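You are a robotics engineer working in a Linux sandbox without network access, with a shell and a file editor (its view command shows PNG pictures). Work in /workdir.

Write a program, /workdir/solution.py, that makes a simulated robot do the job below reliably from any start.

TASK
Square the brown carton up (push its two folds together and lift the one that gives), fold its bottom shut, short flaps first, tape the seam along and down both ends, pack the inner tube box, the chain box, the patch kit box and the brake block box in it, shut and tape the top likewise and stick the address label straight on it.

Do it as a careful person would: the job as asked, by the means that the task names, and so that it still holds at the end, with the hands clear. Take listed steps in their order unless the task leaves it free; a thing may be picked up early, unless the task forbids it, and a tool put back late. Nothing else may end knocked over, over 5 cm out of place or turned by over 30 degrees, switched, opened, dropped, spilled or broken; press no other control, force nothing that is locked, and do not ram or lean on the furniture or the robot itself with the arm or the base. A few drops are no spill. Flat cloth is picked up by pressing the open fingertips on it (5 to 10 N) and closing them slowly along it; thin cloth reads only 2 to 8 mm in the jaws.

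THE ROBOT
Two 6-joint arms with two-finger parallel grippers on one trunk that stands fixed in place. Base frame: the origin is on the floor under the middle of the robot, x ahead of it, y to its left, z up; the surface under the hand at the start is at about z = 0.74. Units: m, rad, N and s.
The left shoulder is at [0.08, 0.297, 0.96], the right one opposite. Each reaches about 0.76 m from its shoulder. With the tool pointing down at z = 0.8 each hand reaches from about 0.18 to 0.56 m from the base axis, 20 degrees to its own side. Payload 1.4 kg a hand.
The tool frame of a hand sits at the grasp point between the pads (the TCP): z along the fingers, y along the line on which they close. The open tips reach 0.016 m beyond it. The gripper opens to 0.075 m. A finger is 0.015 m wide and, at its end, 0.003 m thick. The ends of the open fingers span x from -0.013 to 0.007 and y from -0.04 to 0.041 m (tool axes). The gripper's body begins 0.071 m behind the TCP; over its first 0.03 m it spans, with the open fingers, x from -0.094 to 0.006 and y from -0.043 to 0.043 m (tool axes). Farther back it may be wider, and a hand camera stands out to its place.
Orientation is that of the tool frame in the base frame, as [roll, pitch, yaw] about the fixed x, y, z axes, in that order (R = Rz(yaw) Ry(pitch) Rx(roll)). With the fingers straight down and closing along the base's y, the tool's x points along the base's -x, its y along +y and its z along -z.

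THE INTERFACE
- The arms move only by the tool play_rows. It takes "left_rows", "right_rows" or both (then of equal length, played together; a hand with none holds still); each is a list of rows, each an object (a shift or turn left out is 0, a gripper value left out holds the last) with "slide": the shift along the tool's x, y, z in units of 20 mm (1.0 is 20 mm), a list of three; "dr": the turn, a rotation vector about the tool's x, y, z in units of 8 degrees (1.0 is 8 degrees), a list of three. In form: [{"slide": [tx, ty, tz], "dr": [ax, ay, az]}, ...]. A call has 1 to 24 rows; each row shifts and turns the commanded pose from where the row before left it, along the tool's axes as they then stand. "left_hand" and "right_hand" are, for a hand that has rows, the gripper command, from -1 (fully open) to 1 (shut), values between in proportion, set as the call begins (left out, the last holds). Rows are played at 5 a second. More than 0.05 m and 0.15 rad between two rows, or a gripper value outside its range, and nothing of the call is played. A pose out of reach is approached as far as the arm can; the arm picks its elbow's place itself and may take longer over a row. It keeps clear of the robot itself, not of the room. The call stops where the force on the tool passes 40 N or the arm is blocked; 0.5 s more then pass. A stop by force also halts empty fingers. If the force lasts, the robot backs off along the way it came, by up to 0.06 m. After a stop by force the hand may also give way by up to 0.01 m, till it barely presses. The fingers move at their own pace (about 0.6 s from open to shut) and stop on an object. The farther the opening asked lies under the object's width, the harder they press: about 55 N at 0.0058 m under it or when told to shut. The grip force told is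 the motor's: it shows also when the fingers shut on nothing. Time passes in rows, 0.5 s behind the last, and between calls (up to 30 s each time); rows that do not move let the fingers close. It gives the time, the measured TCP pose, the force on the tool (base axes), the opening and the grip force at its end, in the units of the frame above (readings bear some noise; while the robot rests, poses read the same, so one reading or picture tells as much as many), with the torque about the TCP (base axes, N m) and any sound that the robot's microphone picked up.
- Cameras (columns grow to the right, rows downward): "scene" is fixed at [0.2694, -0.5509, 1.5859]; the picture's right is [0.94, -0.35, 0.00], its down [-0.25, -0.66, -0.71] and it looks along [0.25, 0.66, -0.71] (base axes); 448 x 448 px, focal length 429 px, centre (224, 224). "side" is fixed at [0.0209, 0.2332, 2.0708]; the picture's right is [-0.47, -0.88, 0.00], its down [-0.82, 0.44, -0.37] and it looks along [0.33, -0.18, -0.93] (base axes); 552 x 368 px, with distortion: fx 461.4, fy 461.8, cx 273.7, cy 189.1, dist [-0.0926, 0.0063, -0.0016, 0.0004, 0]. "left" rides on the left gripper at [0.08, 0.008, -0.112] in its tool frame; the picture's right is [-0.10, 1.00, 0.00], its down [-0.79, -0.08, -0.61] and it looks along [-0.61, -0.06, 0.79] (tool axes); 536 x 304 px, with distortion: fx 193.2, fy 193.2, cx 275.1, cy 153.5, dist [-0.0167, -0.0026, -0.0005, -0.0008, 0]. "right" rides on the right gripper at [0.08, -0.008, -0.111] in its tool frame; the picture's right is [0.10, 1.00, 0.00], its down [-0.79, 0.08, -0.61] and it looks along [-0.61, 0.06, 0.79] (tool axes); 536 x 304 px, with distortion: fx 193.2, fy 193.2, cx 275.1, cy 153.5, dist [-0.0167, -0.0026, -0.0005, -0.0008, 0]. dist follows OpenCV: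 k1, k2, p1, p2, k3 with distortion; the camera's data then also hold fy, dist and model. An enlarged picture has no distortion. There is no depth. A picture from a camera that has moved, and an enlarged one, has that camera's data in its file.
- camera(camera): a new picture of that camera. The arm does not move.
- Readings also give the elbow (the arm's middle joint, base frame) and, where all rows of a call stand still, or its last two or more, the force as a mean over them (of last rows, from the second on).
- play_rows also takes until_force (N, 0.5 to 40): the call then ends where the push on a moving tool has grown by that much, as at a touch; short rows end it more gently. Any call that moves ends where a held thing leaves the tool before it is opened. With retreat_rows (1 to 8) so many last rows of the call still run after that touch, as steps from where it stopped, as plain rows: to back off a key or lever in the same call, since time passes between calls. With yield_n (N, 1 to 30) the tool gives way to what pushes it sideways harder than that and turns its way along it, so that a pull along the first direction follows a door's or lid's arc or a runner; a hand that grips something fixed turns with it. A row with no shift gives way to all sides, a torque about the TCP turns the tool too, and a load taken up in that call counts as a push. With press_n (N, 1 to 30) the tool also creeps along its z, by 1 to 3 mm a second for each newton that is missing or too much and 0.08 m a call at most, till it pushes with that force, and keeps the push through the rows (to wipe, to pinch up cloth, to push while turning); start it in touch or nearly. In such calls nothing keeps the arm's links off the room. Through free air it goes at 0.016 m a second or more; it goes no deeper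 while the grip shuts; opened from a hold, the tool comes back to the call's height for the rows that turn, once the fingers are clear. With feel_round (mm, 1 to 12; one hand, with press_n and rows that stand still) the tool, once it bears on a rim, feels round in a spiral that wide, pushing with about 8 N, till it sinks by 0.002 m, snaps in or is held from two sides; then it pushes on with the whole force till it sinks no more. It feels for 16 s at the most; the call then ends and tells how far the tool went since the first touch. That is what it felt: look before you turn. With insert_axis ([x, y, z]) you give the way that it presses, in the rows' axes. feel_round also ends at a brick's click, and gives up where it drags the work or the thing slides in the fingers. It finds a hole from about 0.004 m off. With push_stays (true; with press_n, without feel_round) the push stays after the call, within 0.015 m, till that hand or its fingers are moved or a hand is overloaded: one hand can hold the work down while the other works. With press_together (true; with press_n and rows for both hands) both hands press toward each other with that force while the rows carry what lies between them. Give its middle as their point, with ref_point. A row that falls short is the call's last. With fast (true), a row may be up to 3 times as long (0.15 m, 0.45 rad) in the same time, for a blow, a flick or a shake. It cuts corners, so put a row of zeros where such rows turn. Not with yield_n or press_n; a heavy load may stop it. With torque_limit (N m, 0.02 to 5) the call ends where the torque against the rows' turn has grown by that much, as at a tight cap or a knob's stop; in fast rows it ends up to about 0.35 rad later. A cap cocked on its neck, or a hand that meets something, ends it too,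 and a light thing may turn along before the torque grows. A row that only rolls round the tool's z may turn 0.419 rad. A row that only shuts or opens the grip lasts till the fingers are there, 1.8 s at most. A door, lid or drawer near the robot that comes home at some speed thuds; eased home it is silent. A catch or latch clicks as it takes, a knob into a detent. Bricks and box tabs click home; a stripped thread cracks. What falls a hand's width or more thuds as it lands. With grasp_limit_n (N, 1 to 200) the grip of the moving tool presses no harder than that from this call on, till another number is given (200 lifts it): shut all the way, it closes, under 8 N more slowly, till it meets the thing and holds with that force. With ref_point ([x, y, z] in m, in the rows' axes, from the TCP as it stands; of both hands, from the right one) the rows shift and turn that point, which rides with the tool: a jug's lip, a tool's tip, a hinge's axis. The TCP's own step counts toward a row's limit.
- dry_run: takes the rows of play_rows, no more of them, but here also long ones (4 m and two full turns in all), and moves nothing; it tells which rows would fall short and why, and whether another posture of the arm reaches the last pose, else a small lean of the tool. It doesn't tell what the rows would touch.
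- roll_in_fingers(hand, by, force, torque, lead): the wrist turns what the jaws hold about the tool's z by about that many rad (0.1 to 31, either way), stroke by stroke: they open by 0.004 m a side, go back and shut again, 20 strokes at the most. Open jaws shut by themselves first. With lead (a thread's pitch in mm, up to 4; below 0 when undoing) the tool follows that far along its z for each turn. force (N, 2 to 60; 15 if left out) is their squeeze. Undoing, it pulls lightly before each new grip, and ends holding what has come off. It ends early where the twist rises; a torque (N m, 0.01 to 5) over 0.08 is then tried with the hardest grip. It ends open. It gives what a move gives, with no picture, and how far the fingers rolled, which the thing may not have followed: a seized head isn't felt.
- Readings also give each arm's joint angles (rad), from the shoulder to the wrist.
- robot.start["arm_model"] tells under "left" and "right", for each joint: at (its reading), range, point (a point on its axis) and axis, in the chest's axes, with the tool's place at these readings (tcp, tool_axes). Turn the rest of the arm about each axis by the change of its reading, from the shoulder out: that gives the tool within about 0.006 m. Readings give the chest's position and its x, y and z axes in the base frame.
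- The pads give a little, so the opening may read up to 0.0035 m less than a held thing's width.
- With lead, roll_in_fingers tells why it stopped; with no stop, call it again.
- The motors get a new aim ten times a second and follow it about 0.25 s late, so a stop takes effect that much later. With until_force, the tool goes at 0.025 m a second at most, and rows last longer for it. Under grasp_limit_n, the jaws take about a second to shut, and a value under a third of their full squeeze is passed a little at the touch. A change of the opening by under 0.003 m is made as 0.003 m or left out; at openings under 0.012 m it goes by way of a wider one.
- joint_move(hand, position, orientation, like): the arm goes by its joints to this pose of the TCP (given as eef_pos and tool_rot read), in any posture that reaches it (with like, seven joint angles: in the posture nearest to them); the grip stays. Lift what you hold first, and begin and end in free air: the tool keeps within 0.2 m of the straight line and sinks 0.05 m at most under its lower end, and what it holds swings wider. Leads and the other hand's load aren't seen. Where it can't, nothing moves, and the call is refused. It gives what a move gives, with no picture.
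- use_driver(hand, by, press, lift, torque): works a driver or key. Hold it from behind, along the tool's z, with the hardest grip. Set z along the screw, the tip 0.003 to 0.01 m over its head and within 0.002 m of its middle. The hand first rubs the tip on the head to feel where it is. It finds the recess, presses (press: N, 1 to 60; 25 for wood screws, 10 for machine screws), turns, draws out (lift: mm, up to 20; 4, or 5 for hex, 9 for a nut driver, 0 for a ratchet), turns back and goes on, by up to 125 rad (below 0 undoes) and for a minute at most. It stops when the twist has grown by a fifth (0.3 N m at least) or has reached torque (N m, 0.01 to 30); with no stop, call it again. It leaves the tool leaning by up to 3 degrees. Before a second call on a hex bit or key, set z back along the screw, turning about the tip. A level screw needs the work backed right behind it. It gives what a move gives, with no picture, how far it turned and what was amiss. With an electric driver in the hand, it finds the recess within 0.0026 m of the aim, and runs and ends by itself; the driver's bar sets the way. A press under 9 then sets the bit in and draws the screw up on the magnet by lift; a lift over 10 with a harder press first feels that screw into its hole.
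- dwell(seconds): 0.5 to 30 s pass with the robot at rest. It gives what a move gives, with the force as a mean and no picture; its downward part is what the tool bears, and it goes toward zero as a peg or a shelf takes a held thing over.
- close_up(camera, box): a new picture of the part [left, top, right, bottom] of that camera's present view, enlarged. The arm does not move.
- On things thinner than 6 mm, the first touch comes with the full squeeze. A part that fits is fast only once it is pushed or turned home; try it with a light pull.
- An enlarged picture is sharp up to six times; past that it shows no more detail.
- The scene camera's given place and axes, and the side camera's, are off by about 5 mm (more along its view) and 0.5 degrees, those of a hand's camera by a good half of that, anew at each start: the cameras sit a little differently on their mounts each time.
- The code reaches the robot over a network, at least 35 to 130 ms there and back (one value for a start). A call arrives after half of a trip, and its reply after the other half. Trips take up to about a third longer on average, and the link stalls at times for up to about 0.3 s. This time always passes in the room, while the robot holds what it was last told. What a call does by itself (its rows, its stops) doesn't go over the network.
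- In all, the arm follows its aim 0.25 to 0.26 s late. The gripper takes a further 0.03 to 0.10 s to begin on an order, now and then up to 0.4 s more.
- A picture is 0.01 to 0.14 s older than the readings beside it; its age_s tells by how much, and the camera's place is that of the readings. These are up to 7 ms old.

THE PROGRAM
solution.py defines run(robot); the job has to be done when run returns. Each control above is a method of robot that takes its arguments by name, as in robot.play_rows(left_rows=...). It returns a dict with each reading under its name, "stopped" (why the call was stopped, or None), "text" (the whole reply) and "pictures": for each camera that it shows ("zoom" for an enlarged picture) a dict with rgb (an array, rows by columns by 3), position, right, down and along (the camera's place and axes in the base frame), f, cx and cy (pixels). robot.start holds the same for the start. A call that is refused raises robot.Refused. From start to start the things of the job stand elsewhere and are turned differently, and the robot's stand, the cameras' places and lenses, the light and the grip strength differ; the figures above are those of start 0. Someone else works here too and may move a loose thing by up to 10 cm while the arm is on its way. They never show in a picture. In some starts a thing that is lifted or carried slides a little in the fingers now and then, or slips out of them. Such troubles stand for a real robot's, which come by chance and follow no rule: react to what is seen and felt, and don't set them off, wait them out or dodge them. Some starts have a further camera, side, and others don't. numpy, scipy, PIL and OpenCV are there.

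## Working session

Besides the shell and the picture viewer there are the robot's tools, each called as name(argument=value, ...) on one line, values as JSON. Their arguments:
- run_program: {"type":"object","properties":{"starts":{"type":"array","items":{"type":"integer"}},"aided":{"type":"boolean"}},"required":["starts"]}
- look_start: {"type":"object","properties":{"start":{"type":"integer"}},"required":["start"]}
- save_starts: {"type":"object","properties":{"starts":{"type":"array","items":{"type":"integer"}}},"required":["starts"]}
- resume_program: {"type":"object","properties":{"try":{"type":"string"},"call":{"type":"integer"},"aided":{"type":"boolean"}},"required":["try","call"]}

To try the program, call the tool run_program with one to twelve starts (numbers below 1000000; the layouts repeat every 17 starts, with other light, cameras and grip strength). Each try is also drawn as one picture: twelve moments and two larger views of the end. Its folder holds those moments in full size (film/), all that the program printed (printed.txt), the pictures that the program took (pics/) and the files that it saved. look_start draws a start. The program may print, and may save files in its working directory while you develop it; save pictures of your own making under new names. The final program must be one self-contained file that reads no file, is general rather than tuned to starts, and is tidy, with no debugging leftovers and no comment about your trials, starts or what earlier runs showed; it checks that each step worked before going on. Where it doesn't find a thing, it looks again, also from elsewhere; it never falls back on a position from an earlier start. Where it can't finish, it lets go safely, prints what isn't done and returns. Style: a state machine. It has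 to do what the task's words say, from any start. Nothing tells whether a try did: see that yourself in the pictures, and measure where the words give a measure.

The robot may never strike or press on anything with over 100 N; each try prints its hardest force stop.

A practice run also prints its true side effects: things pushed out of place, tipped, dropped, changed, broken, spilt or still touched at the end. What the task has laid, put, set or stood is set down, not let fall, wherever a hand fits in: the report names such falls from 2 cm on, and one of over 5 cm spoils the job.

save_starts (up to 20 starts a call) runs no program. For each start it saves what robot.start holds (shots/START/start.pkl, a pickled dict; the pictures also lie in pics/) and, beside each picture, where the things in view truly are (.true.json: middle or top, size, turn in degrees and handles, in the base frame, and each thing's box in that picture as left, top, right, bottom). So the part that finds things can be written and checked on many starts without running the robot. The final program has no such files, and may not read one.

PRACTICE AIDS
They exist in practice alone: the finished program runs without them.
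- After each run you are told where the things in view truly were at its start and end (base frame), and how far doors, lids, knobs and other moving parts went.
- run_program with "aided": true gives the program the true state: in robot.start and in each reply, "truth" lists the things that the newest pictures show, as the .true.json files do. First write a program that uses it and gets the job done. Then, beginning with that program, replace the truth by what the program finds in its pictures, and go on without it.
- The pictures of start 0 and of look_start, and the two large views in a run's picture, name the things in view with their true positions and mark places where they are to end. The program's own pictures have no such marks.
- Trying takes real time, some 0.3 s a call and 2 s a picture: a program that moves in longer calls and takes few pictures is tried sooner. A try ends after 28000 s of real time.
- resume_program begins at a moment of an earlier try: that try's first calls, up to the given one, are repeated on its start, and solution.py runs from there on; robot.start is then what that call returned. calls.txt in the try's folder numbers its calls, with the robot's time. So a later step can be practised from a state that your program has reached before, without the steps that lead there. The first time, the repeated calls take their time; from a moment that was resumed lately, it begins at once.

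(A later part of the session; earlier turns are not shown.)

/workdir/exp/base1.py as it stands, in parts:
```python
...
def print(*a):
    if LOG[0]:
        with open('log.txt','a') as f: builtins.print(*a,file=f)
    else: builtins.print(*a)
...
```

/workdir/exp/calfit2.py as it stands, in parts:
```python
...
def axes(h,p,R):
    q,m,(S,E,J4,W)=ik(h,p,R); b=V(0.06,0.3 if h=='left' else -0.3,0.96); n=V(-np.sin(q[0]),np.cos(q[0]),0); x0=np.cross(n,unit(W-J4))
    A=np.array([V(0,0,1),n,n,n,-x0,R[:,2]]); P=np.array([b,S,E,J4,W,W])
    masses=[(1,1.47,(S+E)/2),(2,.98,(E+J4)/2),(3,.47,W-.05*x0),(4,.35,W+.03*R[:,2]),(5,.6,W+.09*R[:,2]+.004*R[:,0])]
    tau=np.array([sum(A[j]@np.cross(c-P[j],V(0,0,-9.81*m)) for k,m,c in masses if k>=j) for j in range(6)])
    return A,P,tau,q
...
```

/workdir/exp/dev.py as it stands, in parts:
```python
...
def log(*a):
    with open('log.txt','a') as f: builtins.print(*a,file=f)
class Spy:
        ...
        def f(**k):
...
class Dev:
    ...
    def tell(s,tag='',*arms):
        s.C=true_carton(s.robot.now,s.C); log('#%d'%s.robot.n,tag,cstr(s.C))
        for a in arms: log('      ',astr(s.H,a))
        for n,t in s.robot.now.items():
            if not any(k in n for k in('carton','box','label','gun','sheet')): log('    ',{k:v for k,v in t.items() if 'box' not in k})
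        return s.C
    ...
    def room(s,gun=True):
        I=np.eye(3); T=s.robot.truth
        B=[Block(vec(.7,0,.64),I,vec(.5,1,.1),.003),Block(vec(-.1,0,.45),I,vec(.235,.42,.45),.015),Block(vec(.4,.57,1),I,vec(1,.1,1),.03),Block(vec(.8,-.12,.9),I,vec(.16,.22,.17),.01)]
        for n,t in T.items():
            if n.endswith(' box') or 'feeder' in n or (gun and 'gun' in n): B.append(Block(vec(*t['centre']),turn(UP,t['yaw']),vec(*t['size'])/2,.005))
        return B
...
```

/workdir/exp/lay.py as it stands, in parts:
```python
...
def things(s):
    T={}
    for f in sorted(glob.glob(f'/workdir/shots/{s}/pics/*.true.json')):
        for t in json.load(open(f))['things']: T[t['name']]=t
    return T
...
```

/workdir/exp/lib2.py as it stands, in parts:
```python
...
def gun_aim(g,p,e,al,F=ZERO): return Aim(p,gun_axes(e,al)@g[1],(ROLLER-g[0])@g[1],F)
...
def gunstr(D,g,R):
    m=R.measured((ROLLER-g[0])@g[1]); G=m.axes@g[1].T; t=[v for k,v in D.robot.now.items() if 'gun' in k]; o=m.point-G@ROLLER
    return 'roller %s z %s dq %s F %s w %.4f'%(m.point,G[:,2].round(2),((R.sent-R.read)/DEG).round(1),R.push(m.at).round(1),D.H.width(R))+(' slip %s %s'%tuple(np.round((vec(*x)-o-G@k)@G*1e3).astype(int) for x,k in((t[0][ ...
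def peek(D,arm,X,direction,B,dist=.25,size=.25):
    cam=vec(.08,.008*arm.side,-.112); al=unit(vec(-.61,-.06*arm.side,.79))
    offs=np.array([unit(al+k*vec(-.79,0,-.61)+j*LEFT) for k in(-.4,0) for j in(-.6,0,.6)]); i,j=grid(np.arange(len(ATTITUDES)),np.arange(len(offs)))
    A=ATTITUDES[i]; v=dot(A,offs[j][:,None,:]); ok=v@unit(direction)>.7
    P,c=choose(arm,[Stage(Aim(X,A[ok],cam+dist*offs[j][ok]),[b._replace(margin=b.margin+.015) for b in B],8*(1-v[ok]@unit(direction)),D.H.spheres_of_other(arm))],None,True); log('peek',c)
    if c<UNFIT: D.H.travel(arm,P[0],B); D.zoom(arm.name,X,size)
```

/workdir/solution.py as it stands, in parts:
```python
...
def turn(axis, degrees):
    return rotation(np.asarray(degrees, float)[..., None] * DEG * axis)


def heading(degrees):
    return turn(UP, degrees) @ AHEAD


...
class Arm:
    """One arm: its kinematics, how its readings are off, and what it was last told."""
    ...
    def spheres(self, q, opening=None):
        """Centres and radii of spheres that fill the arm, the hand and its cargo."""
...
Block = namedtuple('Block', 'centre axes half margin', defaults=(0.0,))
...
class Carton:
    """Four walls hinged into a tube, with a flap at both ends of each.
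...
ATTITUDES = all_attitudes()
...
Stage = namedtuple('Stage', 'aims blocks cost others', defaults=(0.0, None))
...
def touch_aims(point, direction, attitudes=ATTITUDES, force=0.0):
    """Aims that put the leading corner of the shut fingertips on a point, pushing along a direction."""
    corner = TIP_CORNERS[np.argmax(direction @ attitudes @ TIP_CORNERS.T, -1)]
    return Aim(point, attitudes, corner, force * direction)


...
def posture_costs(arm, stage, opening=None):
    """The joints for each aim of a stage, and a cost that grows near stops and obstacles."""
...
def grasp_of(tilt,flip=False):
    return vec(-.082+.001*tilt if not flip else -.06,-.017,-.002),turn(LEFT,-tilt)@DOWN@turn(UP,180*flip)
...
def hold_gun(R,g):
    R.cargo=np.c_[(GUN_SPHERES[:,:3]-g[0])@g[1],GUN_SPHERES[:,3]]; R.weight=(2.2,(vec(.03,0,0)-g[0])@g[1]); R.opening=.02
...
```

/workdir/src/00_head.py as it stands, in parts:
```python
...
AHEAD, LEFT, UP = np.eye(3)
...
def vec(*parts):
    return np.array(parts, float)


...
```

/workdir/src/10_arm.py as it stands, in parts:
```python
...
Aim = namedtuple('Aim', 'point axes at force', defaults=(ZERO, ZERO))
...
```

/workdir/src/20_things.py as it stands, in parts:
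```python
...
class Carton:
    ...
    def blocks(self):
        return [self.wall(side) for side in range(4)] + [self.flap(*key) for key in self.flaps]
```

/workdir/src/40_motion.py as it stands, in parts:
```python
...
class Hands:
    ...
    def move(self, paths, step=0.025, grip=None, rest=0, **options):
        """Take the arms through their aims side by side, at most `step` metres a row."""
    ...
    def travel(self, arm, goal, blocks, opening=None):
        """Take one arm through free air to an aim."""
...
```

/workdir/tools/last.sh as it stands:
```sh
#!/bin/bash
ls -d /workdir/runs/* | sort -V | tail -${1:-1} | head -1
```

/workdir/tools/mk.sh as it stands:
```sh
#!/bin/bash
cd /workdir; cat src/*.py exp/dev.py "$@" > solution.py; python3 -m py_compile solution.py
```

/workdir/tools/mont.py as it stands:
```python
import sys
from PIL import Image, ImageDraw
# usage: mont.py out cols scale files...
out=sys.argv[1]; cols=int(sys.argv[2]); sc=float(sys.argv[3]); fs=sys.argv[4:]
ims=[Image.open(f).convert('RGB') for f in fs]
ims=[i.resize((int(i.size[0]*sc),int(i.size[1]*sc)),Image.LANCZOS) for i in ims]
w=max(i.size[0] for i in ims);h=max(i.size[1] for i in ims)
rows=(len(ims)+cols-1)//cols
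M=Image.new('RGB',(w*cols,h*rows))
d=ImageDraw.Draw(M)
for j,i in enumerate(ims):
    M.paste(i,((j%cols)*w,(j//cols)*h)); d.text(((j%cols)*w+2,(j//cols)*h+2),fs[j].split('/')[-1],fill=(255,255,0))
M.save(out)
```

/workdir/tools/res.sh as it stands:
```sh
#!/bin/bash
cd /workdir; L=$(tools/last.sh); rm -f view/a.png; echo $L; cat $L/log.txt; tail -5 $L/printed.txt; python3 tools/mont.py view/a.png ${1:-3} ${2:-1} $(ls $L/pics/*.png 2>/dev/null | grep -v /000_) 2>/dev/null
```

```bash
cd /workdir && tools/res.sh 3 0.8
```

```text
/workdir/runs/071_start14
#205 start [ 0.403 -0.065  0.871] yaw 91/0 z [ 0.  0. -1.] th 88 B0=90 B1=90 B2=90 B3=90
#212 gun down [ 0.403 -0.065  0.871] yaw 91/-0 z [ 0. -0. -1.] th 88 B0=90 B1=90 B2=90 B3=90
peek 0.004548807995687909
peek 0.002591470683857011
saved 218
```

View /workdir/view/a.png

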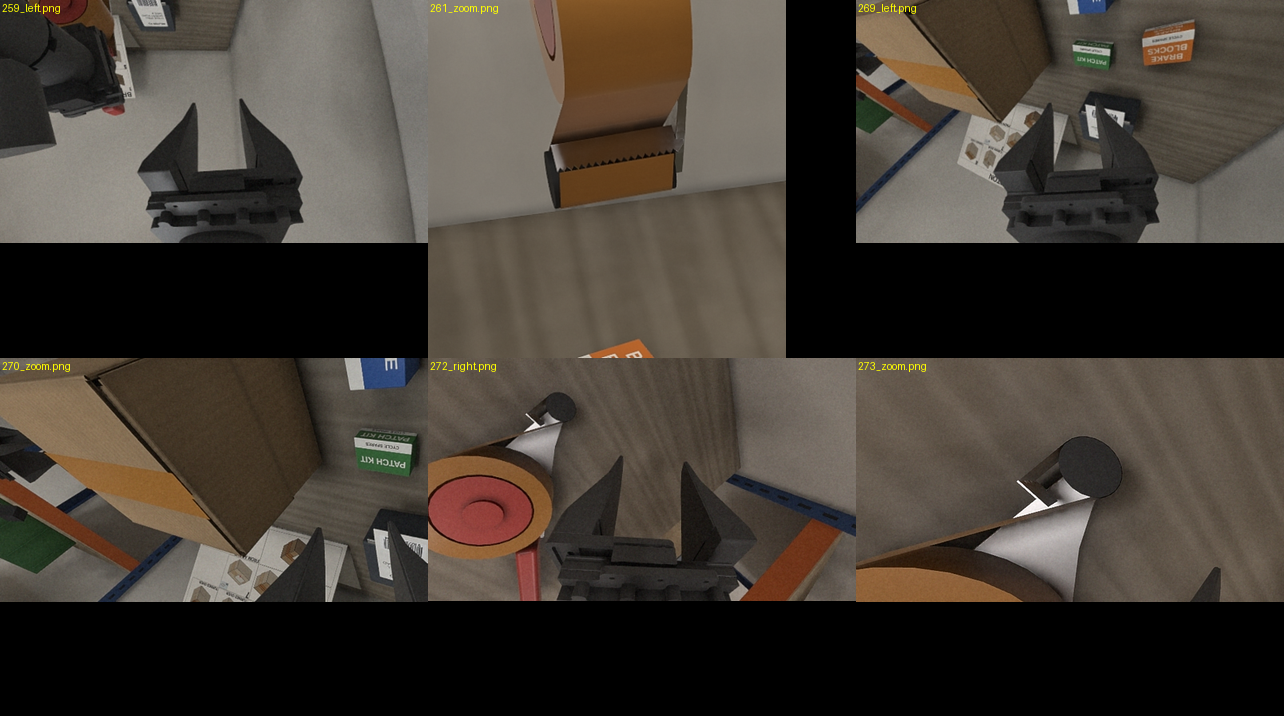

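```bash
cd /workdir && cat > exp/e34.py <<'EOF'
def run(robot):
    D=Dev(robot,'/workdir/runs/070_start14/state185.pkl'); H=D.H; L,R=H.arms
    C=D.tell('start'); g=D.g; e=C.axes[:,0]; top=C.centre*vec(1,1,0)+.9236*UP
    def go(s,h,al,Fe,Fu,tag=''):
        H.move({R:gun_aim(g,top+s*e+h*UP,e,al,Fe*e+Fu*UP)},step=.008); D.tell(tag); log('     ',s,h,al,gunstr(D,g,R))
    go(.105,.012,48,0,-2); go(.112,.010,45,0,-1); go(.118,.004,42,0,-1); go(.118,-.005,42,-.3,-1)
    for k in range(1,6): go(.118-.004*k,-.005-.012*k,42,-.3,-1)
    go(.16,-.065,50,0,0); go(.16,-.065,70,0,0); go(.16,.06,75,0,0)
    c,G=D.gun; C=D.C; B=D.room(False)+C.blocks(); at=lambda c,G,h=0:Aim(c+G@g[0]+h*UP,G@g[1])
    H.travel(R,at(c,G,.08),B)
    peek(D,L,C.centre+.11*e+.02*UP,-e-.5*UP+.5*AHEAD,B,.25,.2)
EOF
tools/mk.sh exp/lib2.py exp/e34.py && python3 tools/mock.py runs/070_start14/state185.pkl | tail -3
```

```text
      0.16 0.06 75 roller [0.406 0.114 0.986] z [-1.    0.01 -0.  ] dq [ 0.  0. -0.  0. -0.  0.] F [ 0.1  0.1 -2.2] w 0.0217 slip [54  3  0] [ 61 -21   3]
peek 0.004076780308384542
mock ok: 15 calls 103 rows ~31 s, cpu 0.4
```

resume_program(try="070_start14", call=185, aided=true)

```text
start 14: the program ran to its end; ended at 380 s after 17 calls; force stops 0; side effects: spares gun is still touched; picture: runs/072_start14/film.png
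truly, at the start (base frame, m): brown carton middle [0.4, -0.04, 0.742], turned -90.0 degrees; inner tube box middle [0.32, 0.155, 0.761], turned 2.0 degrees; brown carton inside top [0.355, -0.04, 0.823], turned -90.0 degrees; chain box middle [0.298, 0.248, 0.755], turned 59.0 degrees; patch kit box middle [0.45, 0.15, 0.752], turned -93.0 degrees; brake block box middle [0.423, 0.265, 0.755], turned -76.0 degrees; address label middle [0.575, 0.19, 0.815], turned -90.0 degrees; brown carton left bottom flap middle [0.313, -0.01, 0.748], turned to 0.0 degrees (shut 90.0, open 0.0); brown carton front bottom flap middle [0.309, -0.04, 0.742], turned to 0.0 degrees (shut 90.0, open 0.0); brown carton back bottom flap middle [0.309, -0.2, 0.751], turned to 0.0 degrees (shut 90.0, open 0.0); brown carton left wall middle [0.4, -0.01, 0.748], turned to 2.0 degrees (shut 90.0, open 0.0); brown carton right bottom flap middle [0.312, -0.23, 0.745], turned to -0.0 degrees (shut 90.0, open 0.0); brown carton back wall middle [0.4, -0.2, 0.751], turned to 178.0 degrees (shut 90.0, open 0.0); brown carton right wall middle [0.4, -0.23, 0.745], turned to 2.0 degrees (shut 90.0, open 0.0); brown carton left top flap middle [0.487, -0.01, 0.748], turned to 0.0 degrees (shut 90.0, open 0.0); brown carton front top flap middle [0.491, -0.04, 0.742], turned to 0.0 degrees (shut 90.0, open 0.0)
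truly, at the end (base frame, m): brown carton middle [0.319, -0.067, 0.871], turned -89.0 degrees; inner tube box middle [0.32, 0.155, 0.761], turned 2.0 degrees; brown carton inside top [0.401, -0.066, 0.916], turned -89.0 degrees; chain box middle [0.298, 0.248, 0.755], turned 59.0 degrees; patch kit box middle [0.45, 0.15, 0.752], turned -93.0 degrees; brake block box middle [0.423, 0.265, 0.755], turned -76.0 degrees; address label middle [0.575, 0.19, 0.815], turned -90.0 degrees; red tape gun middle [0.472, -0.488, 0.847], turned 50.0 degrees; brown carton left wall middle [0.4, 0.043, 0.871], turned to 88.2 degrees (shut 90.0, open 0.0); brown carton left bottom flap middle [0.399, 0.003, 0.918], turned to 90.0 degrees (shut 90.0, open 0.0); brown carton left top flap middle [0.4, 0.043, 0.784], turned to 0.0 degrees (shut 90.0, open 0.0); label feeder middle [0.601, 0.19, 0.777], turned -90.0 degrees; brown carton front bottom flap middle [0.36, -0.067, 0.922], turned to 90.3 degrees (shut 90.0, open 0.0); brown carton back bottom flap middle [0.442, -0.07, 0.922], turned to 90.3 degrees (shut 90.0, open 0.0); brown carton back wall middle [0.483, -0.07, 0.871], turned to 91.8 degrees (shut 90.0, open 0.0); brown carton back top flap middle [0.482, -0.07, 0.78], turned to 1.1 degrees (shut 90.0, open 0.0)
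truly, parts that move: brown carton left bottom flap turns from 90 (shut) to 0 (open) degrees: 0 at the start, 0 to 90 on the way, 90 at the end; brown carton front bottom flap turns from 90 (shut) to 0 (open) degrees: 0 at the start, 0 to 90.3 on the way, 90.3 at the end; brown carton back bottom flap turns from 90 (shut) to 0 (open) degrees: 0 at the start, 0 to 90.3 on the way, 90.3 at the end; brown carton left wall turns from 90 (shut) to 0 (open) degrees: 2 at the start, 2 to 88.2 on the way, 88.2 at the end; brown carton right bottom flap turns from 90 (shut) to 0 (open) degrees: -0 at the start, -0 to 90 on the way, 90 at the end; brown carton back wall turns from 90 (shut) to 0 (open) degrees: 178 at the start, 91.8 to 178 on the way, 91.8 at the end; brown carton right wall turns from 90 (shut) to 0 (open) degrees: 2 at the start, 2 to 88.2 on the way, 88.2 at the end; brown carton left top flap turns from 90 (shut) to 0 (open) degrees: 0 at the start, 0 to 0 on the way, 0 at the end
```

```bash
cd /workdir && tools/res.sh 3 0.8
```

```text
/workdir/runs/072_start14
#185 start [ 0.403 -0.049  0.872] yaw 90/-0 z [-0.   -0.01 -1.  ] th 88 B0=90 B1=90 B2=90 B3=90
#186  [ 0.402 -0.053  0.871] yaw 90/0 z [ 0.  0. -1.] th 88 B0=90 B1=90 B2=90 B3=90
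      0.105 0.012 48 roller [0.403 0.069 0.927] z [-1. -0.  0.] dq [-0.2 -0.2  0.5 -0.6 -1.2 -3.5] F [ 1.7 -1.3  0.5] w 0.0217 slip [ 0 -2  0] [ 0 -3  3]
#187  [ 0.402 -0.055  0.871] yaw 90/0 z [ 0.  0. -1.] th 88 B0=90 B1=90 B2=90 B3=90
      0.112 0.01 45 roller [0.404 0.072 0.929] z [-1. -0. -0.] dq [-0.1  0.1 -0.3  0.8 -1.4 -2.7] F [ 0.4 -1.3 -0.2] w 0.0217 slip [ 1 -2  1] [ 1 -3  3]
#188  [ 0.402 -0.055  0.871] yaw 90/0 z [ 0.  0. -1.] th 88 B0=90 B1=90 B2=90 B3=90
      0.118 0.004 42 roller [0.402 0.076 0.922] z [-1.  0. -0.] dq [ -0.2   4.9 -10.3   6.   -1.2  -2.5] F [ 1.1 -2.4 -1.4] w 0.0217 slip [-1 -6  2] [-1 -7  5]
#189  [ 0.402 -0.055  0.871] yaw 90/0 z [ 0.  0. -1.] th 88 B0=90 B1=90 B2=90 B3=90
      0.118 -0.005 42 roller [0.403 0.077 0.919] z [-1.    0.01 -0.  ] dq [-0.2 -3.5  7.5 -4.8 -1.1 -3. ] F [ 1.2 -0.5  0.8] w 0.0217 slip [-2 -7  3] [-2 -7  6]
#190  [ 0.402 -0.06   0.871] yaw 90/0 z [ 0.  0. -1.] th 88 B0=90 B1=90 B2=90 B3=90
      0.11399999999999999 -0.017 42 roller [0.402 0.067 0.898] z [-1.    0.01  0.01] dq [-0.2 -1.3  0.8 -2.3 -0.4 -3.2] F [1.6 0.4 2.5] w 0.0217 slip [ 2 -6  2] [ 2 -7  5]
#191  [ 0.402 -0.06   0.871] yaw 90/0 z [ 0.  0. -1.] th 88 B0=90 B1=90 B2=90 B3=90
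      0.10999999999999999 -0.029 42 roller [0.402 0.066 0.89 ] z [-1.    0.01  0.  ] dq [-0.3 -1.7  2.2 -2.6  0.2 -2.8] F [ 2.7 -0.4  1.1] w 0.0217 slip [ 1 -5  2] [ 1 -6  5]
#192  [ 0.402 -0.06   0.871] yaw 90/0 z [ 0.  0. -1.] th 88 B0=90 B1=90 B2=90 B3=90
      0.106 -0.041 42 roller [0.403 0.063 0.878] z [-1.    0.    0.01] dq [-0.3 -1.5  1.9 -2.7 -0.2 -2.9] F [ 2.3 -0.4  1.1] w 0.0217 slip [ 1 -5  2] [ 0 -5  4]
#193  [ 0.401 -0.065  0.871] yaw 91/0 z [ 0.  0. -1.] th 88 B0=90 B1=90 B2=90 B3=90
      0.102 -0.053 42 roller [0.403 0.058 0.865] z [-1.    0.    0.01] dq [-0.3 -0.9  0.9 -2.4 -0.3 -3.2] F [ 2.2 -0.3  1.6] w 0.0217 slip [ 0 -5  2] [ 0 -5  4]
#194  [ 0.401 -0.069  0.871] yaw 91/0 z [ 0.  0. -1.] th 88 B0=90 B1=90 B2=90 B3=90
      0.09799999999999999 -0.065 42 roller [0.403 0.055 0.853] z [-1.   -0.    0.01] dq [-0.3 -0.9  0.8 -2.1 -0.3 -3.1] F [ 2.2 -0.4  1.4] w 0.0217 slip [ 1 -4  2] [ 0 -5  4]
   #195 None ['heard: snap']
#195  [ 0.401 -0.069  0.871] yaw 91/0 z [ 0.  0. -1.] th 88 B0=90 B1=90 B2=90 B3=90
      0.16 -0.065 50 roller [0.403 0.118 0.859] z [-1.    0.01 -0.01] dq [-0.1  0.2 -0.4  1.3 -1.  -1.3] F [ 0.4 -1.3 -2.1] w 0.0217 slip [ 1 -6  2] [ 1 -6  5]
#196  [ 0.401 -0.069  0.871] yaw 91/0 z [ 0.  0. -1.] th 88 B0=90 B1=90 B2=90 B3=90
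      0.16 -0.065 70 roller [0.403 0.114 0.855] z [-1.  0. -0.] dq [-0.4 -0.8 -0.2 -1.3 -0.   0. ] F [ 2.7  0.1 -0.8] w 0.0217 slip [ 2 -5  2] [ 1 -6  5]
#197  [ 0.401 -0.069  0.871] yaw 91/0 z [ 0.  0. -1.] th 88 B0=90 B1=90 B2=90 B3=90
      0.16 0.06 75 roller [0.403 0.115 0.984] z [-1. -0.  0.] dq [-0.1 -0.2  0.6 -1.4 -0.5 -1. ] F [ 1.5 -0.2 -1.5] w 0.0217 slip [ 0 -5  4] [ 0 -6  7]
peek 0.004076780308384542
```

View /workdir/view/a.png

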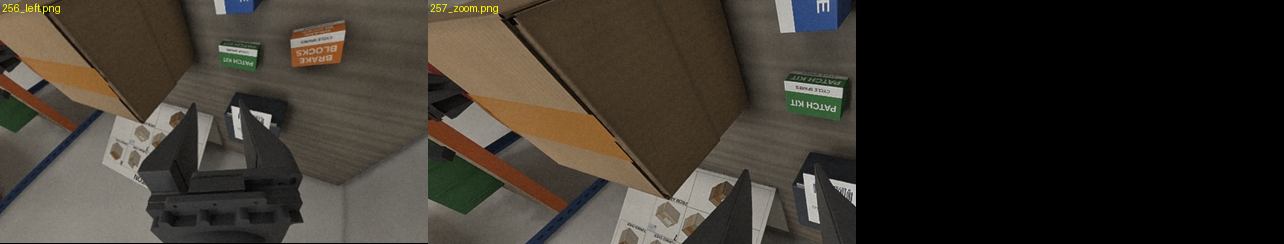

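```bash
cd /workdir && cat > /tmp/br.py <<'EOF'
import sys; sys.path.insert(0,'/workdir')
from solution import *
L,R=Arm('left'),Arm('right'); I=np.eye(3)
room=[Block(vec(.7,0,.64),I,vec(.5,1,.1),.003),Block(vec(-.1,0,.45),I,vec(.235,.42,.45),.015),Block(vec(.4,.57,1),I,vec(1,.1,1),.03)]
att=ATTITUDES[-ATTITUDES[:,2,2]>.8]
for ztop in(.9236,.848):
  for c in((.35,-.12),(.43,-.12),(.43,-.05),(.40,-.18)):
    for u in(105,120,135,150,165):
        e=heading(u); top=vec(*c,ztop); C=Carton(top-.0526*UP,turn(UP,u),90); B=room+C.blocks()[:4]; best=(999,)
        for tilt in(-25,-10,5,20):
            g=grasp_of(tilt,True); hold_gun(R,g)
            path=[(-.1255,-.06,85,3),(-.1255,0,85,0),(0,.012,70,0),(.11,.012,48,0),(.1255,0,44,-3),(.1255,-.06,44,-3)]
            cs=[posture_costs(R,Stage(gun_aim(g,top+s*e+h*UP,e,al,F*e),room)) for s,h,al,F in path]; cr=max(k[1][0] for k in cs)
            sp=[R.spheres(k[0][0]) for k in cs[-3:]]; oth=(np.vstack([s[0] for s in sp]),np.concatenate([s[1] for s in sp]))
            if cr>50: best=min(best,(100+cr,tilt,[round(k[1][0]) for k in cs])); continue
            for s in(-.08,0,.04,.09):
                for t in(-.065,-.04,.065):
                    p=top+s*e+t*np.cross(UP,e); q,k=posture_costs(L,Stage(touch_aims(p,-UP,att,10),room,0,oth),0)
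                    best=min(best,(round(cr+k.min(),2),tilt,round(cr,2),s,t))
        print(ztop,c,u,best)
EOF
python3 /tmp/br.py
```

```text
0.9236 (0.35, -0.12) 105 (np.float64(55.75), -10, np.float64(0.19), 0.04, -0.065)
0.9236 (0.35, -0.12) 120 (np.float64(0.46), 5, np.float64(0.0), 0.09, -0.065)
0.9236 (0.35, -0.12) 135 (np.float64(0.0), 5, np.float64(0.0), -0.08, -0.065)
0.9236 (0.35, -0.12) 150 (np.float64(0.0), 20, np.float64(0.0), -0.08, -0.065)
0.9236 (0.35, -0.12) 165 (np.float64(0.0), 20, np.float64(0.0), -0.08, -0.065)
0.9236 (0.43, -0.12) 105 (np.float64(59.01), -10, np.float64(0.0), 0.04, 0.065)
0.9236 (0.43, -0.12) 120 (np.float64(54.14), -10, np.float64(0.0), 0.09, -0.065)
0.9236 (0.43, -0.12) 135 (np.float64(0.0), 5, np.float64(0.0), 0.09, -0.065)
0.9236 (0.43, -0.12) 150 (np.float64(0.0), 20, np.float64(0.0), 0, -0.065)
0.9236 (0.43, -0.12) 165 (np.float64(0.3), 20, np.float64(0.3), -0.08, -0.065)
0.9236 (0.43, -0.05) 105 (np.float64(57.91), -10, np.float64(0.0), 0.09, 0.065)
0.9236 (0.43, -0.05) 120 (np.float64(54.49), -10, np.float64(0.0), 0.04, -0.04)
0.9236 (0.43, -0.05) 135 (np.float64(0.38), -10, np.float64(0.0), 0.09, -0.065)
0.9236 (0.43, -0.05) 150 (np.float64(0.0), 5, np.float64(0.0), -0.08, -0.065)
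0.9236 (0.43, -0.05) 165 (np.float64(0.0), 20, np.float64(0.0), -0.08, -0.065)
0.9236 (0.4, -0.18) 105 (np.float64(58.11), -10, np.float64(0.0), 0.09, -0.065)
0.9236 (0.4, -0.18) 120 (np.float64(0.83), 5, np.float64(0.0), 0.09, -0.065)
0.9236 (0.4, -0.18) 135 (np.float64(0.0), 5, np.float64(0.0), 0.09, -0.065)
0.9236 (0.4, -0.18) 150 (np.float64(0.0), 20, np.float64(0.0), 0, -0.065)
0.9236 (0.4, -0.18) 165 (np.float64(0.17), 20, np.float64(0.17), 0, -0.065)
0.848 (0.35, -0.12) 105 (np.float64(52.69), 5, np.float64(0.27), 0.09, -0.065)
0.848 (0.35, -0.12) 120 (np.float64(152.8576419695919), 20, [0, 0, 0, 0, 0, 53])
0.848 (0.35, -0.12) 135 (np.float64(152.83331396303024), 20, [0, 0, 0, 0, 0, 53])
0.848 (0.35, -0.12) 150 (np.float64(152.83331396303024), 20, [0, 0, 0, 0, 0, 53])
0.848 (0.35, -0.12) 165 (np.float64(153.63020225970547), 20, [0, 0, 0, 0, 0, 54])
0.848 (0.43, -0.12) 105 (np.float64(56.93), 5, np.float64(0.0), 0.09, -0.065)
0.848 (0.43, -0.12) 120 (np.float64(0.74), 5, np.float64(0.0), 0.09, -0.065)
0.848 (0.43, -0.12) 135 (np.float64(0.0), 5, np.float64(0.0), 0.04, -0.065)
0.848 (0.43, -0.12) 150 (np.float64(0.25), 20, np.float64(0.25), -0.08, -0.065)
0.848 (0.43, -0.12) 165 (np.float64(151.1538551891153), 20, [0, 0, 0, 0, 0, 51])
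0.848 (0.43, -0.05) 105 (np.float64(57.35), 5, np.float64(0.0), 0.04, 0.065)
0.848 (0.43, -0.05) 120 (np.float64(51.54), 5, np.float64(0.0), 0.09, -0.065)
0.848 (0.43, -0.05) 135 (np.float64(0.0), 5, np.float64(0.0), 0.09, -0.065)
0.848 (0.43, -0.05) 150 (np.float64(0.06), 5, np.float64(0.06), -0.08, -0.065)
0.848 (0.43, -0.05) 165 (np.float64(0.14), 20, np.float64(0.14), -0.08, -0.065)
0.848 (0.4, -0.18) 105 (np.float64(56.93), 5, np.float64(0.0), 0.09, -0.065)
0.848 (0.4, -0.18) 120 (np.float64(0.4), 5, np.float64(0.0), 0.09, -0.065)
0.848 (0.4, -0.18) 135 (np.float64(0.78), 5, np.float64(0.78), 0, -0.065)
0.848 (0.4, -0.18) 150 (np.float64(153.26007223152513), 20, [0, 0, 0, 0, 0, 53])
0.848 (0.4, -0.18) 165 (np.float64(203.36029495003467), 20, [0, 0, 0, 0, 0, 103])
```

```bash
cd /workdir && cat exp/lay.py && cat > /tmp/l.py <<'EOF'
import sys; sys.path.insert(0,'/workdir/exp')
from lay import *
for s in range(17):
    T=things(s); f=lambda n:('%.2f,%.2f,%d'%(*T[n]['centre'][:2],T[n]['yaw']) if n in T else '-')
    print(s,'C',f('brown carton'),'G',f('red tape gun'),'|',*[f(n+' box') for n in('inner tube','chain','patch kit','brake block')],'| L',f('address label'),[(n,f(n)) for n in T if not any(k in n for k in('carton','box','label','gun'))])
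EOF
python3 /tmp/l.py; python3 tools/mont.py view/a.png 6 0.55 $(for s in $(seq 0 16); do echo shots/$s/pics/000_scene.png; done)
```

```text
import json,glob,numpy as np,cv2,pickle
def things(s):
    T={}
    for f in sorted(glob.glob(f'/workdir/shots/{s}/pics/*.true.json')):
        for t in json.load(open(f))['things']: T[t['name']]=t
    return T
if __name__=='__main__':
    import sys; sys.path.insert(0,'exp')
    from base1 import proj
    ims=[]
    for s in range(17):
        T=things(s); c=T.get('brown carton',{})
        st=pickle.load(open(f'shots/{s}/start.pkl','rb'))
        print(s,c.get('centre'),c.get('yaw'),'label',T.get('address label',{}).get('centre'),T.get('address label',{}).get('yaw'),'side' in st['pictures'],np.round(st['pictures']['scene']['position'],2),np.round(st['left_eef_pos'],2),np.round(st['right_eef_pos'],2))
        y,x=np.meshgrid(np.arange(.6,-.7,-1/280),np.arange(.85,0,-1/280))
        p=st['pictures'].get('side',st['pictures']['scene']); p={k:(np.array(v) if isinstance(v,list) else v) for k,v in p.items()}
        m=proj(p,np.stack([x,y,0*x+.745],-1)).astype(np.float32)
        im=cv2.remap(p['rgb'],m[...,0],m[...,1],cv2.INTER_LINEAR); cv2.putText(im,str(s),(2,15),0,.5,(255,255,0))
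        for yy in(.3,0,-.3): cv2.circle(im,(int((.6-yy)*280),int((.85-.06)*280)),3,(0,255,0),-1)
        ims.append(im)
    ims+=[0*im]*3
    cv2.imwrite('view/a.png',np.vstack([np.hstack(ims[i:i+5]) for i in range(0,20,5)])[...,::-1])
0 C 0.45,0.01,-90 G 0.50,-0.38,5 | 0.33,0.25,156 0.39,0.39,113 0.63,0.09,46 0.49,0.40,154 | L 0.62,0.24,-90 []
1 C 0.35,-0.03,-91 G - | 0.38,0.22,26 0.36,0.40,135 0.49,0.15,-108 0.47,0.34,-97 | L 0.60,0.28,-95 []
2 C 0.33,0.07,-80 G - | 0.25,0.46,144 0.34,0.34,15 0.36,0.24,-83 0.23,0.28,-29 | L 0.51,0.33,-89 []
3 C 0.45,-0.09,-90 G - | 0.46,0.28,-176 0.36,0.17,-29 0.50,0.06,15 0.51,0.15,-72 | L 0.62,0.14,-90 []
4 C 0.39,-0.05,-80 G - | 0.29,0.13,22 0.62,0.27,168 0.41,0.27,179 0.38,0.36,-77 | L 0.61,0.16,-88 []
5 C 0.41,-0.05,-88 G - | 0.33,0.16,-46 0.32,0.28,25 0.45,0.12,-42 0.47,0.21,-114 | L 0.58,0.24,-120 []
6 C 0.40,-0.02,-68 G - | 0.29,0.16,15 0.30,0.29,-19 0.42,0.18,-109 0.45,0.31,15 | L 0.60,0.17,-59 []
7 C - G - | 0.38,0.17,-51 0.41,0.29,63 0.60,0.18,151 0.62,0.29,61 | L 0.70,0.21,-88 []
8 C 0.40,-0.04,-90 G - | 0.32,0.15,2 0.34,0.31,165 0.45,0.15,-93 0.57,0.04,-144 | L 0.57,0.19,-90 []
9 C 0.47,-0.12,-71 G - | 0.38,0.12,0 0.38,0.28,84 0.51,0.21,-20 0.48,0.10,-176 | L 0.63,0.19,-67 []
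10 C 0.29,-0.08,-76 G - | 0.26,0.17,-89 0.24,0.30,-55 0.41,0.23,143 0.43,0.35,50 | L 0.52,0.24,-90 []
11 C 0.45,-0.09,-90 G - | 0.48,0.13,29 0.33,0.24,-128 0.63,-0.01,76 0.51,0.27,147 | L 0.62,0.14,-90 []
12 C 0.41,-0.02,-79 G - | 0.36,0.19,35 0.27,0.33,-77 0.41,0.37,91 0.56,0.13,-95 | L 0.51,0.25,-69 []
13 C 0.25,-0.01,-85 G - | 0.26,0.17,6 0.25,0.27,4 0.44,0.36,10 0.35,0.26,90 | L 0.49,0.18,-77 []
14 C 0.40,-0.04,-90 G - | 0.32,0.15,2 0.30,0.25,59 0.45,0.15,-93 0.42,0.27,-76 | L 0.57,0.19,-90 []
15 C - G - | 0.45,0.12,168 0.59,0.09,106 0.56,0.22,-93 0.49,0.29,16 | L 0.68,0.14,-90 []
16 C 0.45,-0.02,-65 G - | 0.38,0.25,150 0.38,0.38,108 0.53,0.24,-152 0.66,0.36,73 | L 0.69,0.21,-97 []
```

View /workdir/view/a.png

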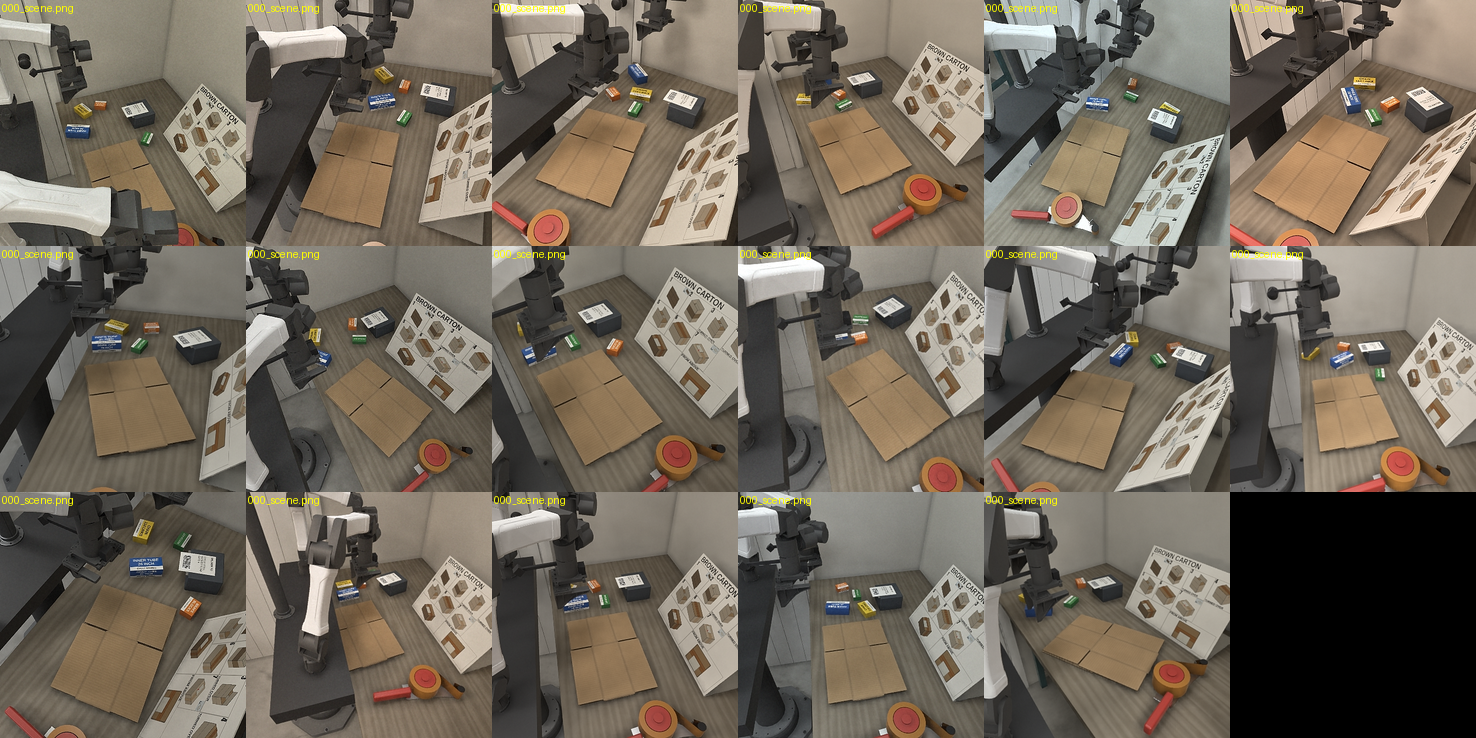

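```bash
cd /workdir && grep -l "runs/010\|runs/011\|runs/01[2-5]" exp/e*.py; ls -la runs/010_start14 runs/016_start14 | head -40; for n in 4 5 6 7; do echo "--- e$n"; cat exp/e$n.py; done; cat runs/010_start14/log.txt | cut -c1-220
```

```text
exp/e4.py
exp/e6.py
runs/010_start14:
total 2256
drwxr-xr-x  4 agent agent    4096 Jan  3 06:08 .
drwxr-xr-x 76 agent agent    4096 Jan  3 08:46 ..
-rw-r--r--  1 agent agent     545 Jan  1  1970 calls.txt
drwxr-xr-x  2 agent agent    4096 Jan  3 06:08 film
-rw-r--r--  1 agent agent 1037821 Jan  1  1970 film.png
-rw-r--r--  1 agent agent    3086 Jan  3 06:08 log.txt
drwxr-xr-x  2 agent agent    4096 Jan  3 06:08 pics
-rw-r--r--  1 agent agent       0 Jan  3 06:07 printed.txt
-rw-r--r--  1 agent agent    9492 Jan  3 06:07 solution.py
-rw-r--r--  1 agent agent 1229092 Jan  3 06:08 state28.pkl

runs/016_start14:
total 2312
drwxr-xr-x  4 agent agent    4096 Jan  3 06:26 .
drwxr-xr-x 76 agent agent    4096 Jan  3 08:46 ..
-rw-r--r--  1 agent agent    1525 Jan  1  1970 calls.txt
drwxr-xr-x  2 agent agent    4096 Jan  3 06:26 film
-rw-r--r--  1 agent agent 1086227 Jan  1  1970 film.png
-rw-r--r--  1 agent agent    2139 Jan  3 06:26 log.txt
drwxr-xr-x  2 agent agent    4096 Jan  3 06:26 pics
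-rw-r--r--  1 agent agent       0 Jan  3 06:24 printed.txt
-rw-r--r--  1 agent agent    9464 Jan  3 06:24 solution.py
-rw-r--r--  1 agent agent 1237337 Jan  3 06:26 state76.pkl
--- e4
def run(robot):
    b=Bot(robot,'/workdir/runs/010_start14/state28.pkl')
    RL=lambda t:Rx(-t*D)@DOWN; RR=lambda t:Rx(t*D)@DOWN
    x=.409; y=-.042
    def at(a,F,tl=35):
        r=.16; u=unit([0,.22+r*np.cos(a*D),-r*np.sin(a*D)]); 
        b.go(left=tip((x,y+.11,.742),RL(tl),(0,-F*u[1],0)),right=tip((x,y-.11-r*np.cos(a*D),.7415+r*np.sin(a*D)),RR(23),F*u),step=.008); b.show(a); b.carton()
    for a,F in((15,7),(25,4),(40,3),(55,2.5),(70,2.5),(80,2.5),(90,2.5)): at(a,F)
    b.look(); b.save()
    p=b.cmd['right'][0]
    b.go(right=(p+V(0,-.05,.01),None),step=.008); b.carton()
    b.go(right=(p+V(0,-.12,.02),None),step=.008); b.carton()
    b.call('dwell',seconds=10); b.carton()
    b.call('dwell',seconds=20); b.carton(); b.look(); b.save()
--- e5
def run(robot):
    b=Bot(robot); out=[]
    for cam,X,roll in (((.36,-.43,1.04),(.46,-.43,.77),0),((.45,-.42,.97),(.57,-.45,.77),0),((.46,-.24,.93),(.55,-.44,.77),-30),((.34,-.44,1.0),(.38,-.45,.77),0),((.36,-.25,.92),(.41,-.45,.77),-40)):
        w=aim(cam,X,roll,up=12); print(w[0],ik('right',*w)[:2])
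        if ik('right',*w)[1]<.05: continue
        b.go(right=w)
        out.append(truecam(b,'right',b.call('close_up',camera='right',box=[135,0,415,159])['pictures']['zoom']))
    pickle.dump(out,open('gun.pkl','wb'))
    b.go(right=(V(.35,-.1,.95),DOWN))
    b.look((.575,-.455,.77),.12)
--- e6
def run(robot):
    b=Bot(robot,'/workdir/runs/015_start14/state59.pkl')
    RL=lambda t:Rx(-t*D)@DOWN; RR=lambda t:Rx(t*D)@DOWN
    x=.409; y=-.135
    def at(a,r=.148):
        b.go(right=tip((x,y-.11-r*np.cos(a*D)-.006*np.sin(a*D),.7435+r*np.sin(a*D)-.006*np.cos(a*D)),RR(23)),step=.008); b.carton(a); b.show('',['right'])
    at(100); at(110)
    b.go(left=(b.cmd['left'][0]+V(0,.02,.02),None)); b.carton()
    b.go(left=(b.cmd['left'][0]+V(0,.16,.16),RL(20))); b.carton()
    for a in(120,130,140,145): at(a)
    b.look()
    for a in(130,110,100,90,80,70): at(a)
    b.go(right=(b.cmd['right'][0]+V(0,-.03,0),None)); b.carton()
    b.save()
--- e7
def run(robot):
    b=Bot(robot,'/workdir/runs/016_start14/state76.pkl'); C=tell(b)
    c=C.p-.033*C.R[:,2]; yaw=88; c1=V(.38,-.12,.93); yaw1=35; H=(('left',1),('right',-1))
    def w(s,c,yaw,gap,F,pit,roll,dz=0):
        n=-s*V(np.cos(yaw*D),np.sin(yaw*D),0); return tip(c-n*(.1135+.005+gap)+dz*UP,poke(n,42,pit,roll),n*F)
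    k={h:best(h,lambda p,p1,r:[w(s,c,yaw,.02,0,p,r),w(s,c1,yaw1,.02,0,p1,r)],[0,15,-15,30,-30],[0,15,-15,30,-30,45,-45],[30,150]) for h,s in H}
    def both(c,yaw,gap,F,i,dp=0,dz=0): return {h:w(s,c,yaw,gap,F,k[h][i]-s*dp,k[h][2],dz) for h,s in H}
    jgo(b,**both(c,yaw,.03,0,0,dz=.07)); b.go(**both(c,yaw,.02,0,0)); b.go(**both(c,yaw,0,5,0),step=.008); tell(b); b.show()
    print([b.cmd[h][1][:,0] for h,s in H])
    for dz in(.04,.08,.115): b.go(**both(c,yaw,0,5,0,dz=dz),step=.01); tell(b)
    b.show()
    for y in np.linspace(yaw,yaw1,6)[1:]: b.go(**both(c1,y,0,5,1),step=.015)
    b.show(); dp=0
    for i in range(2):
        C=tell(b); dp+=np.cross(-C.R[:,2],UP)@C.R[:,0]/D; print(dp); b.go(**both(c1,yaw1,0,5,1,dp))
    for z in(.91,.9):
        c1[2]=z; b.go(**both(c1,yaw1,0,5,1,dp),step=.005); tell(b)
    b.go(**both(c1,yaw1,.0,0,1,dp),step=.005); b.go(**both(c1,yaw1,.025,0,1,dp),step=.005); tell(b); b.save()
#3 (12, 12, 0.7405, 0.741, 14) l [0.4   0.07  0.759] err [ 3 -3  3] dq [ 1.   0.2  0.4  9.1 10.6  4.1] F [-6 20  3] w 0.0
#3 (12, 12, 0.7405, 0.741, 14) r [ 0.393 -0.309  0.758] err [-4  4  1] dq [ -0.9  -0.2   0.   -1.7 -12.1  -4. ] F [  3 -17   2] w 0.0
#3  C [0.401, -0.04, 0.742] -90.0 0 Wb=178 Wl=2 Wr=2
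#4 0.006 r [ 0.394 -0.31   0.76 ] err [-3  4 -3] dq [ -0.9   0.3   0.1  -2.4 -12.1  -4. ] F [  1 -15  -3] w 0.0
#4  C [0.402, -0.04, 0.742] -90.0 0 Wb=178 Wl=2 Wr=2
#5 0.015 r [ 0.395 -0.31   0.77 ] err [-2  4 -2] dq [ -0.9   0.1   0.1  -2.4 -12.1  -4. ] F [  0 -15  -4] w 0.0
#5  C [0.402, -0.04, 0.745] -90.0 2 Wb=178 Wl=2 Wr=2
#6 0.03 r [ 0.395 -0.309  0.785] err [-2  4 -1] dq [ -0.8   0.2  -0.1  -2.3 -12.1  -4. ] F [  1 -14  -3] w 0.0
#6  C [0.403, -0.041, 0.749] -90.0 4 Wb=178 Wl=2 Wr=2
#10 (23, 23, 0.7405, 0.743, 14) l [0.403 0.073 0.759] err [ 2 -4  4] dq [ 0.8 -0.1  0.6  7.3 10.1  3.5] F [ 2 15  1] w 0.0
#10 (23, 23, 0.7405, 0.743, 14) r [ 0.399 -0.312  0.759] err [-2  4  1] dq [ -0.9  -0.2  -0.1  -3.4 -11.4  -3.4] F [ -3 -16   1] w 0.0
#10  C [0.405, -0.04, 0.742] -91.0 0 Wb=178 Wl=2 Wr=2
#11 0.006 r [ 0.4   -0.312  0.762] err [-1  4 -2] dq [ -0.8   0.1  -0.1  -4.1 -11.4  -3.5] F [  2 -16  -4] w 0.0
#11  C [0.406, -0.041, 0.743] -91.0 0 Wb=178 Wl=2 Wr=2
#12 0.015 r [ 0.4   -0.313  0.771] err [-1  4 -2] dq [ -0.9   0.1  -0.1  -4.1 -11.4  -3.5] F [  2 -16  -4] w 0.0
#12  C [0.406, -0.041, 0.745] -91.0 2 Wb=178 Wl=2 Wr=2
#13 0.03 r [ 0.401 -0.312  0.787] err [ 0  4 -1] dq [ -0.8   0.2  -0.3  -4.  -11.4  -3.3] F [  0 -16  -3] w 0.0
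#13  C [0.407, -0.041, 0.75] -91.0 4 Wb=178 Wl=2 Wr=2
#17 (35, 23, 0.7415, 0.746, 9) l [0.405 0.076 0.757] err [ 1 -2  2] dq [ 0.6 -0.1  0.3  3.4  5.5  2.1] F [-6 14  3] w 0.0
#17 (35, 23, 0.7415, 0.746, 9) r [ 0.402 -0.314  0.761] err [-2  3  1] dq [-0.5  0.1 -0.4 -1.7 -7.2 -2.5] F [  0 -11   0] w 0.0
#17  C [0.408, -0.041, 0.742] -91.0 0 Wb=178 Wl=2 Wr=2
#18 0.006 r [ 0.404 -0.315  0.764] err [ 0  2 -3] dq [-0.6  0.5 -0.2 -2.8 -7.3 -2.5] F [ 2 -9 -4] w 0.0
#18  C [0.408, -0.041, 0.743] -91.0 0 Wb=177.7 Wl=2.3 Wr=2.3
#19 0.015 r [ 0.404 -0.315  0.773] err [ 0  2 -3] dq [-0.6  0.5 -0.3 -2.7 -7.3 -2.5] F [ 1 -9 -4] w 0.0
#19  C [0.408, -0.042, 0.745] -91.0 1 Wb=177.6 Wl=2.4 Wr=2.4
#20 0.03 r [ 0.402 -0.315  0.789] err [-2  3 -2] dq [-0.6  0.2 -0.1 -2.5 -7.2 -2.6] F [ 1 -9 -4] w 0.0
#20  C [0.408, -0.042, 0.75] -91.0 4 Wb=177.6 Wl=2.4 Wr=2.4
#24 (35, 23, 0.7415, 0.746, 15) l [0.409 0.074 0.757] err [ 3 -4  3] dq [0.9 0.1 0.5 5.2 9.3 3.4] F [ 1 16  0] w 0.0
#24 (35, 23, 0.7415, 0.746, 15) r [ 0.405 -0.313  0.763] err [-1  4  2] dq [ -0.9  -0.   -0.7  -3.2 -12.2  -4. ] F [ -3 -16   0] w 0.0
#24  C [0.412, -0.042, 0.742] -90.0 0 Wb=177.8 Wl=2.2 Wr=2.2
#25 0.006 r [ 0.405 -0.313  0.766] err [-1  4 -1] dq [ -0.9   0.3  -0.6  -3.7 -12.2  -4. ] F [  5 -17  -3] w 0.0
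#25  C [0.412, -0.042, 0.742] -90.0 0 Wb=176.6 Wl=3.4 Wr=3.4
#26 0.015 r [ 0.404 -0.313  0.775] err [-2  4 -1] dq [ -0.9   0.2  -0.4  -3.6 -12.1  -4. ] F [  1 -17  -2] w 0.0
#26  C [0.412, -0.042, 0.742] -91.0 0 Wb=173.3 Wl=6.7 Wr=6.7
saved 28
```

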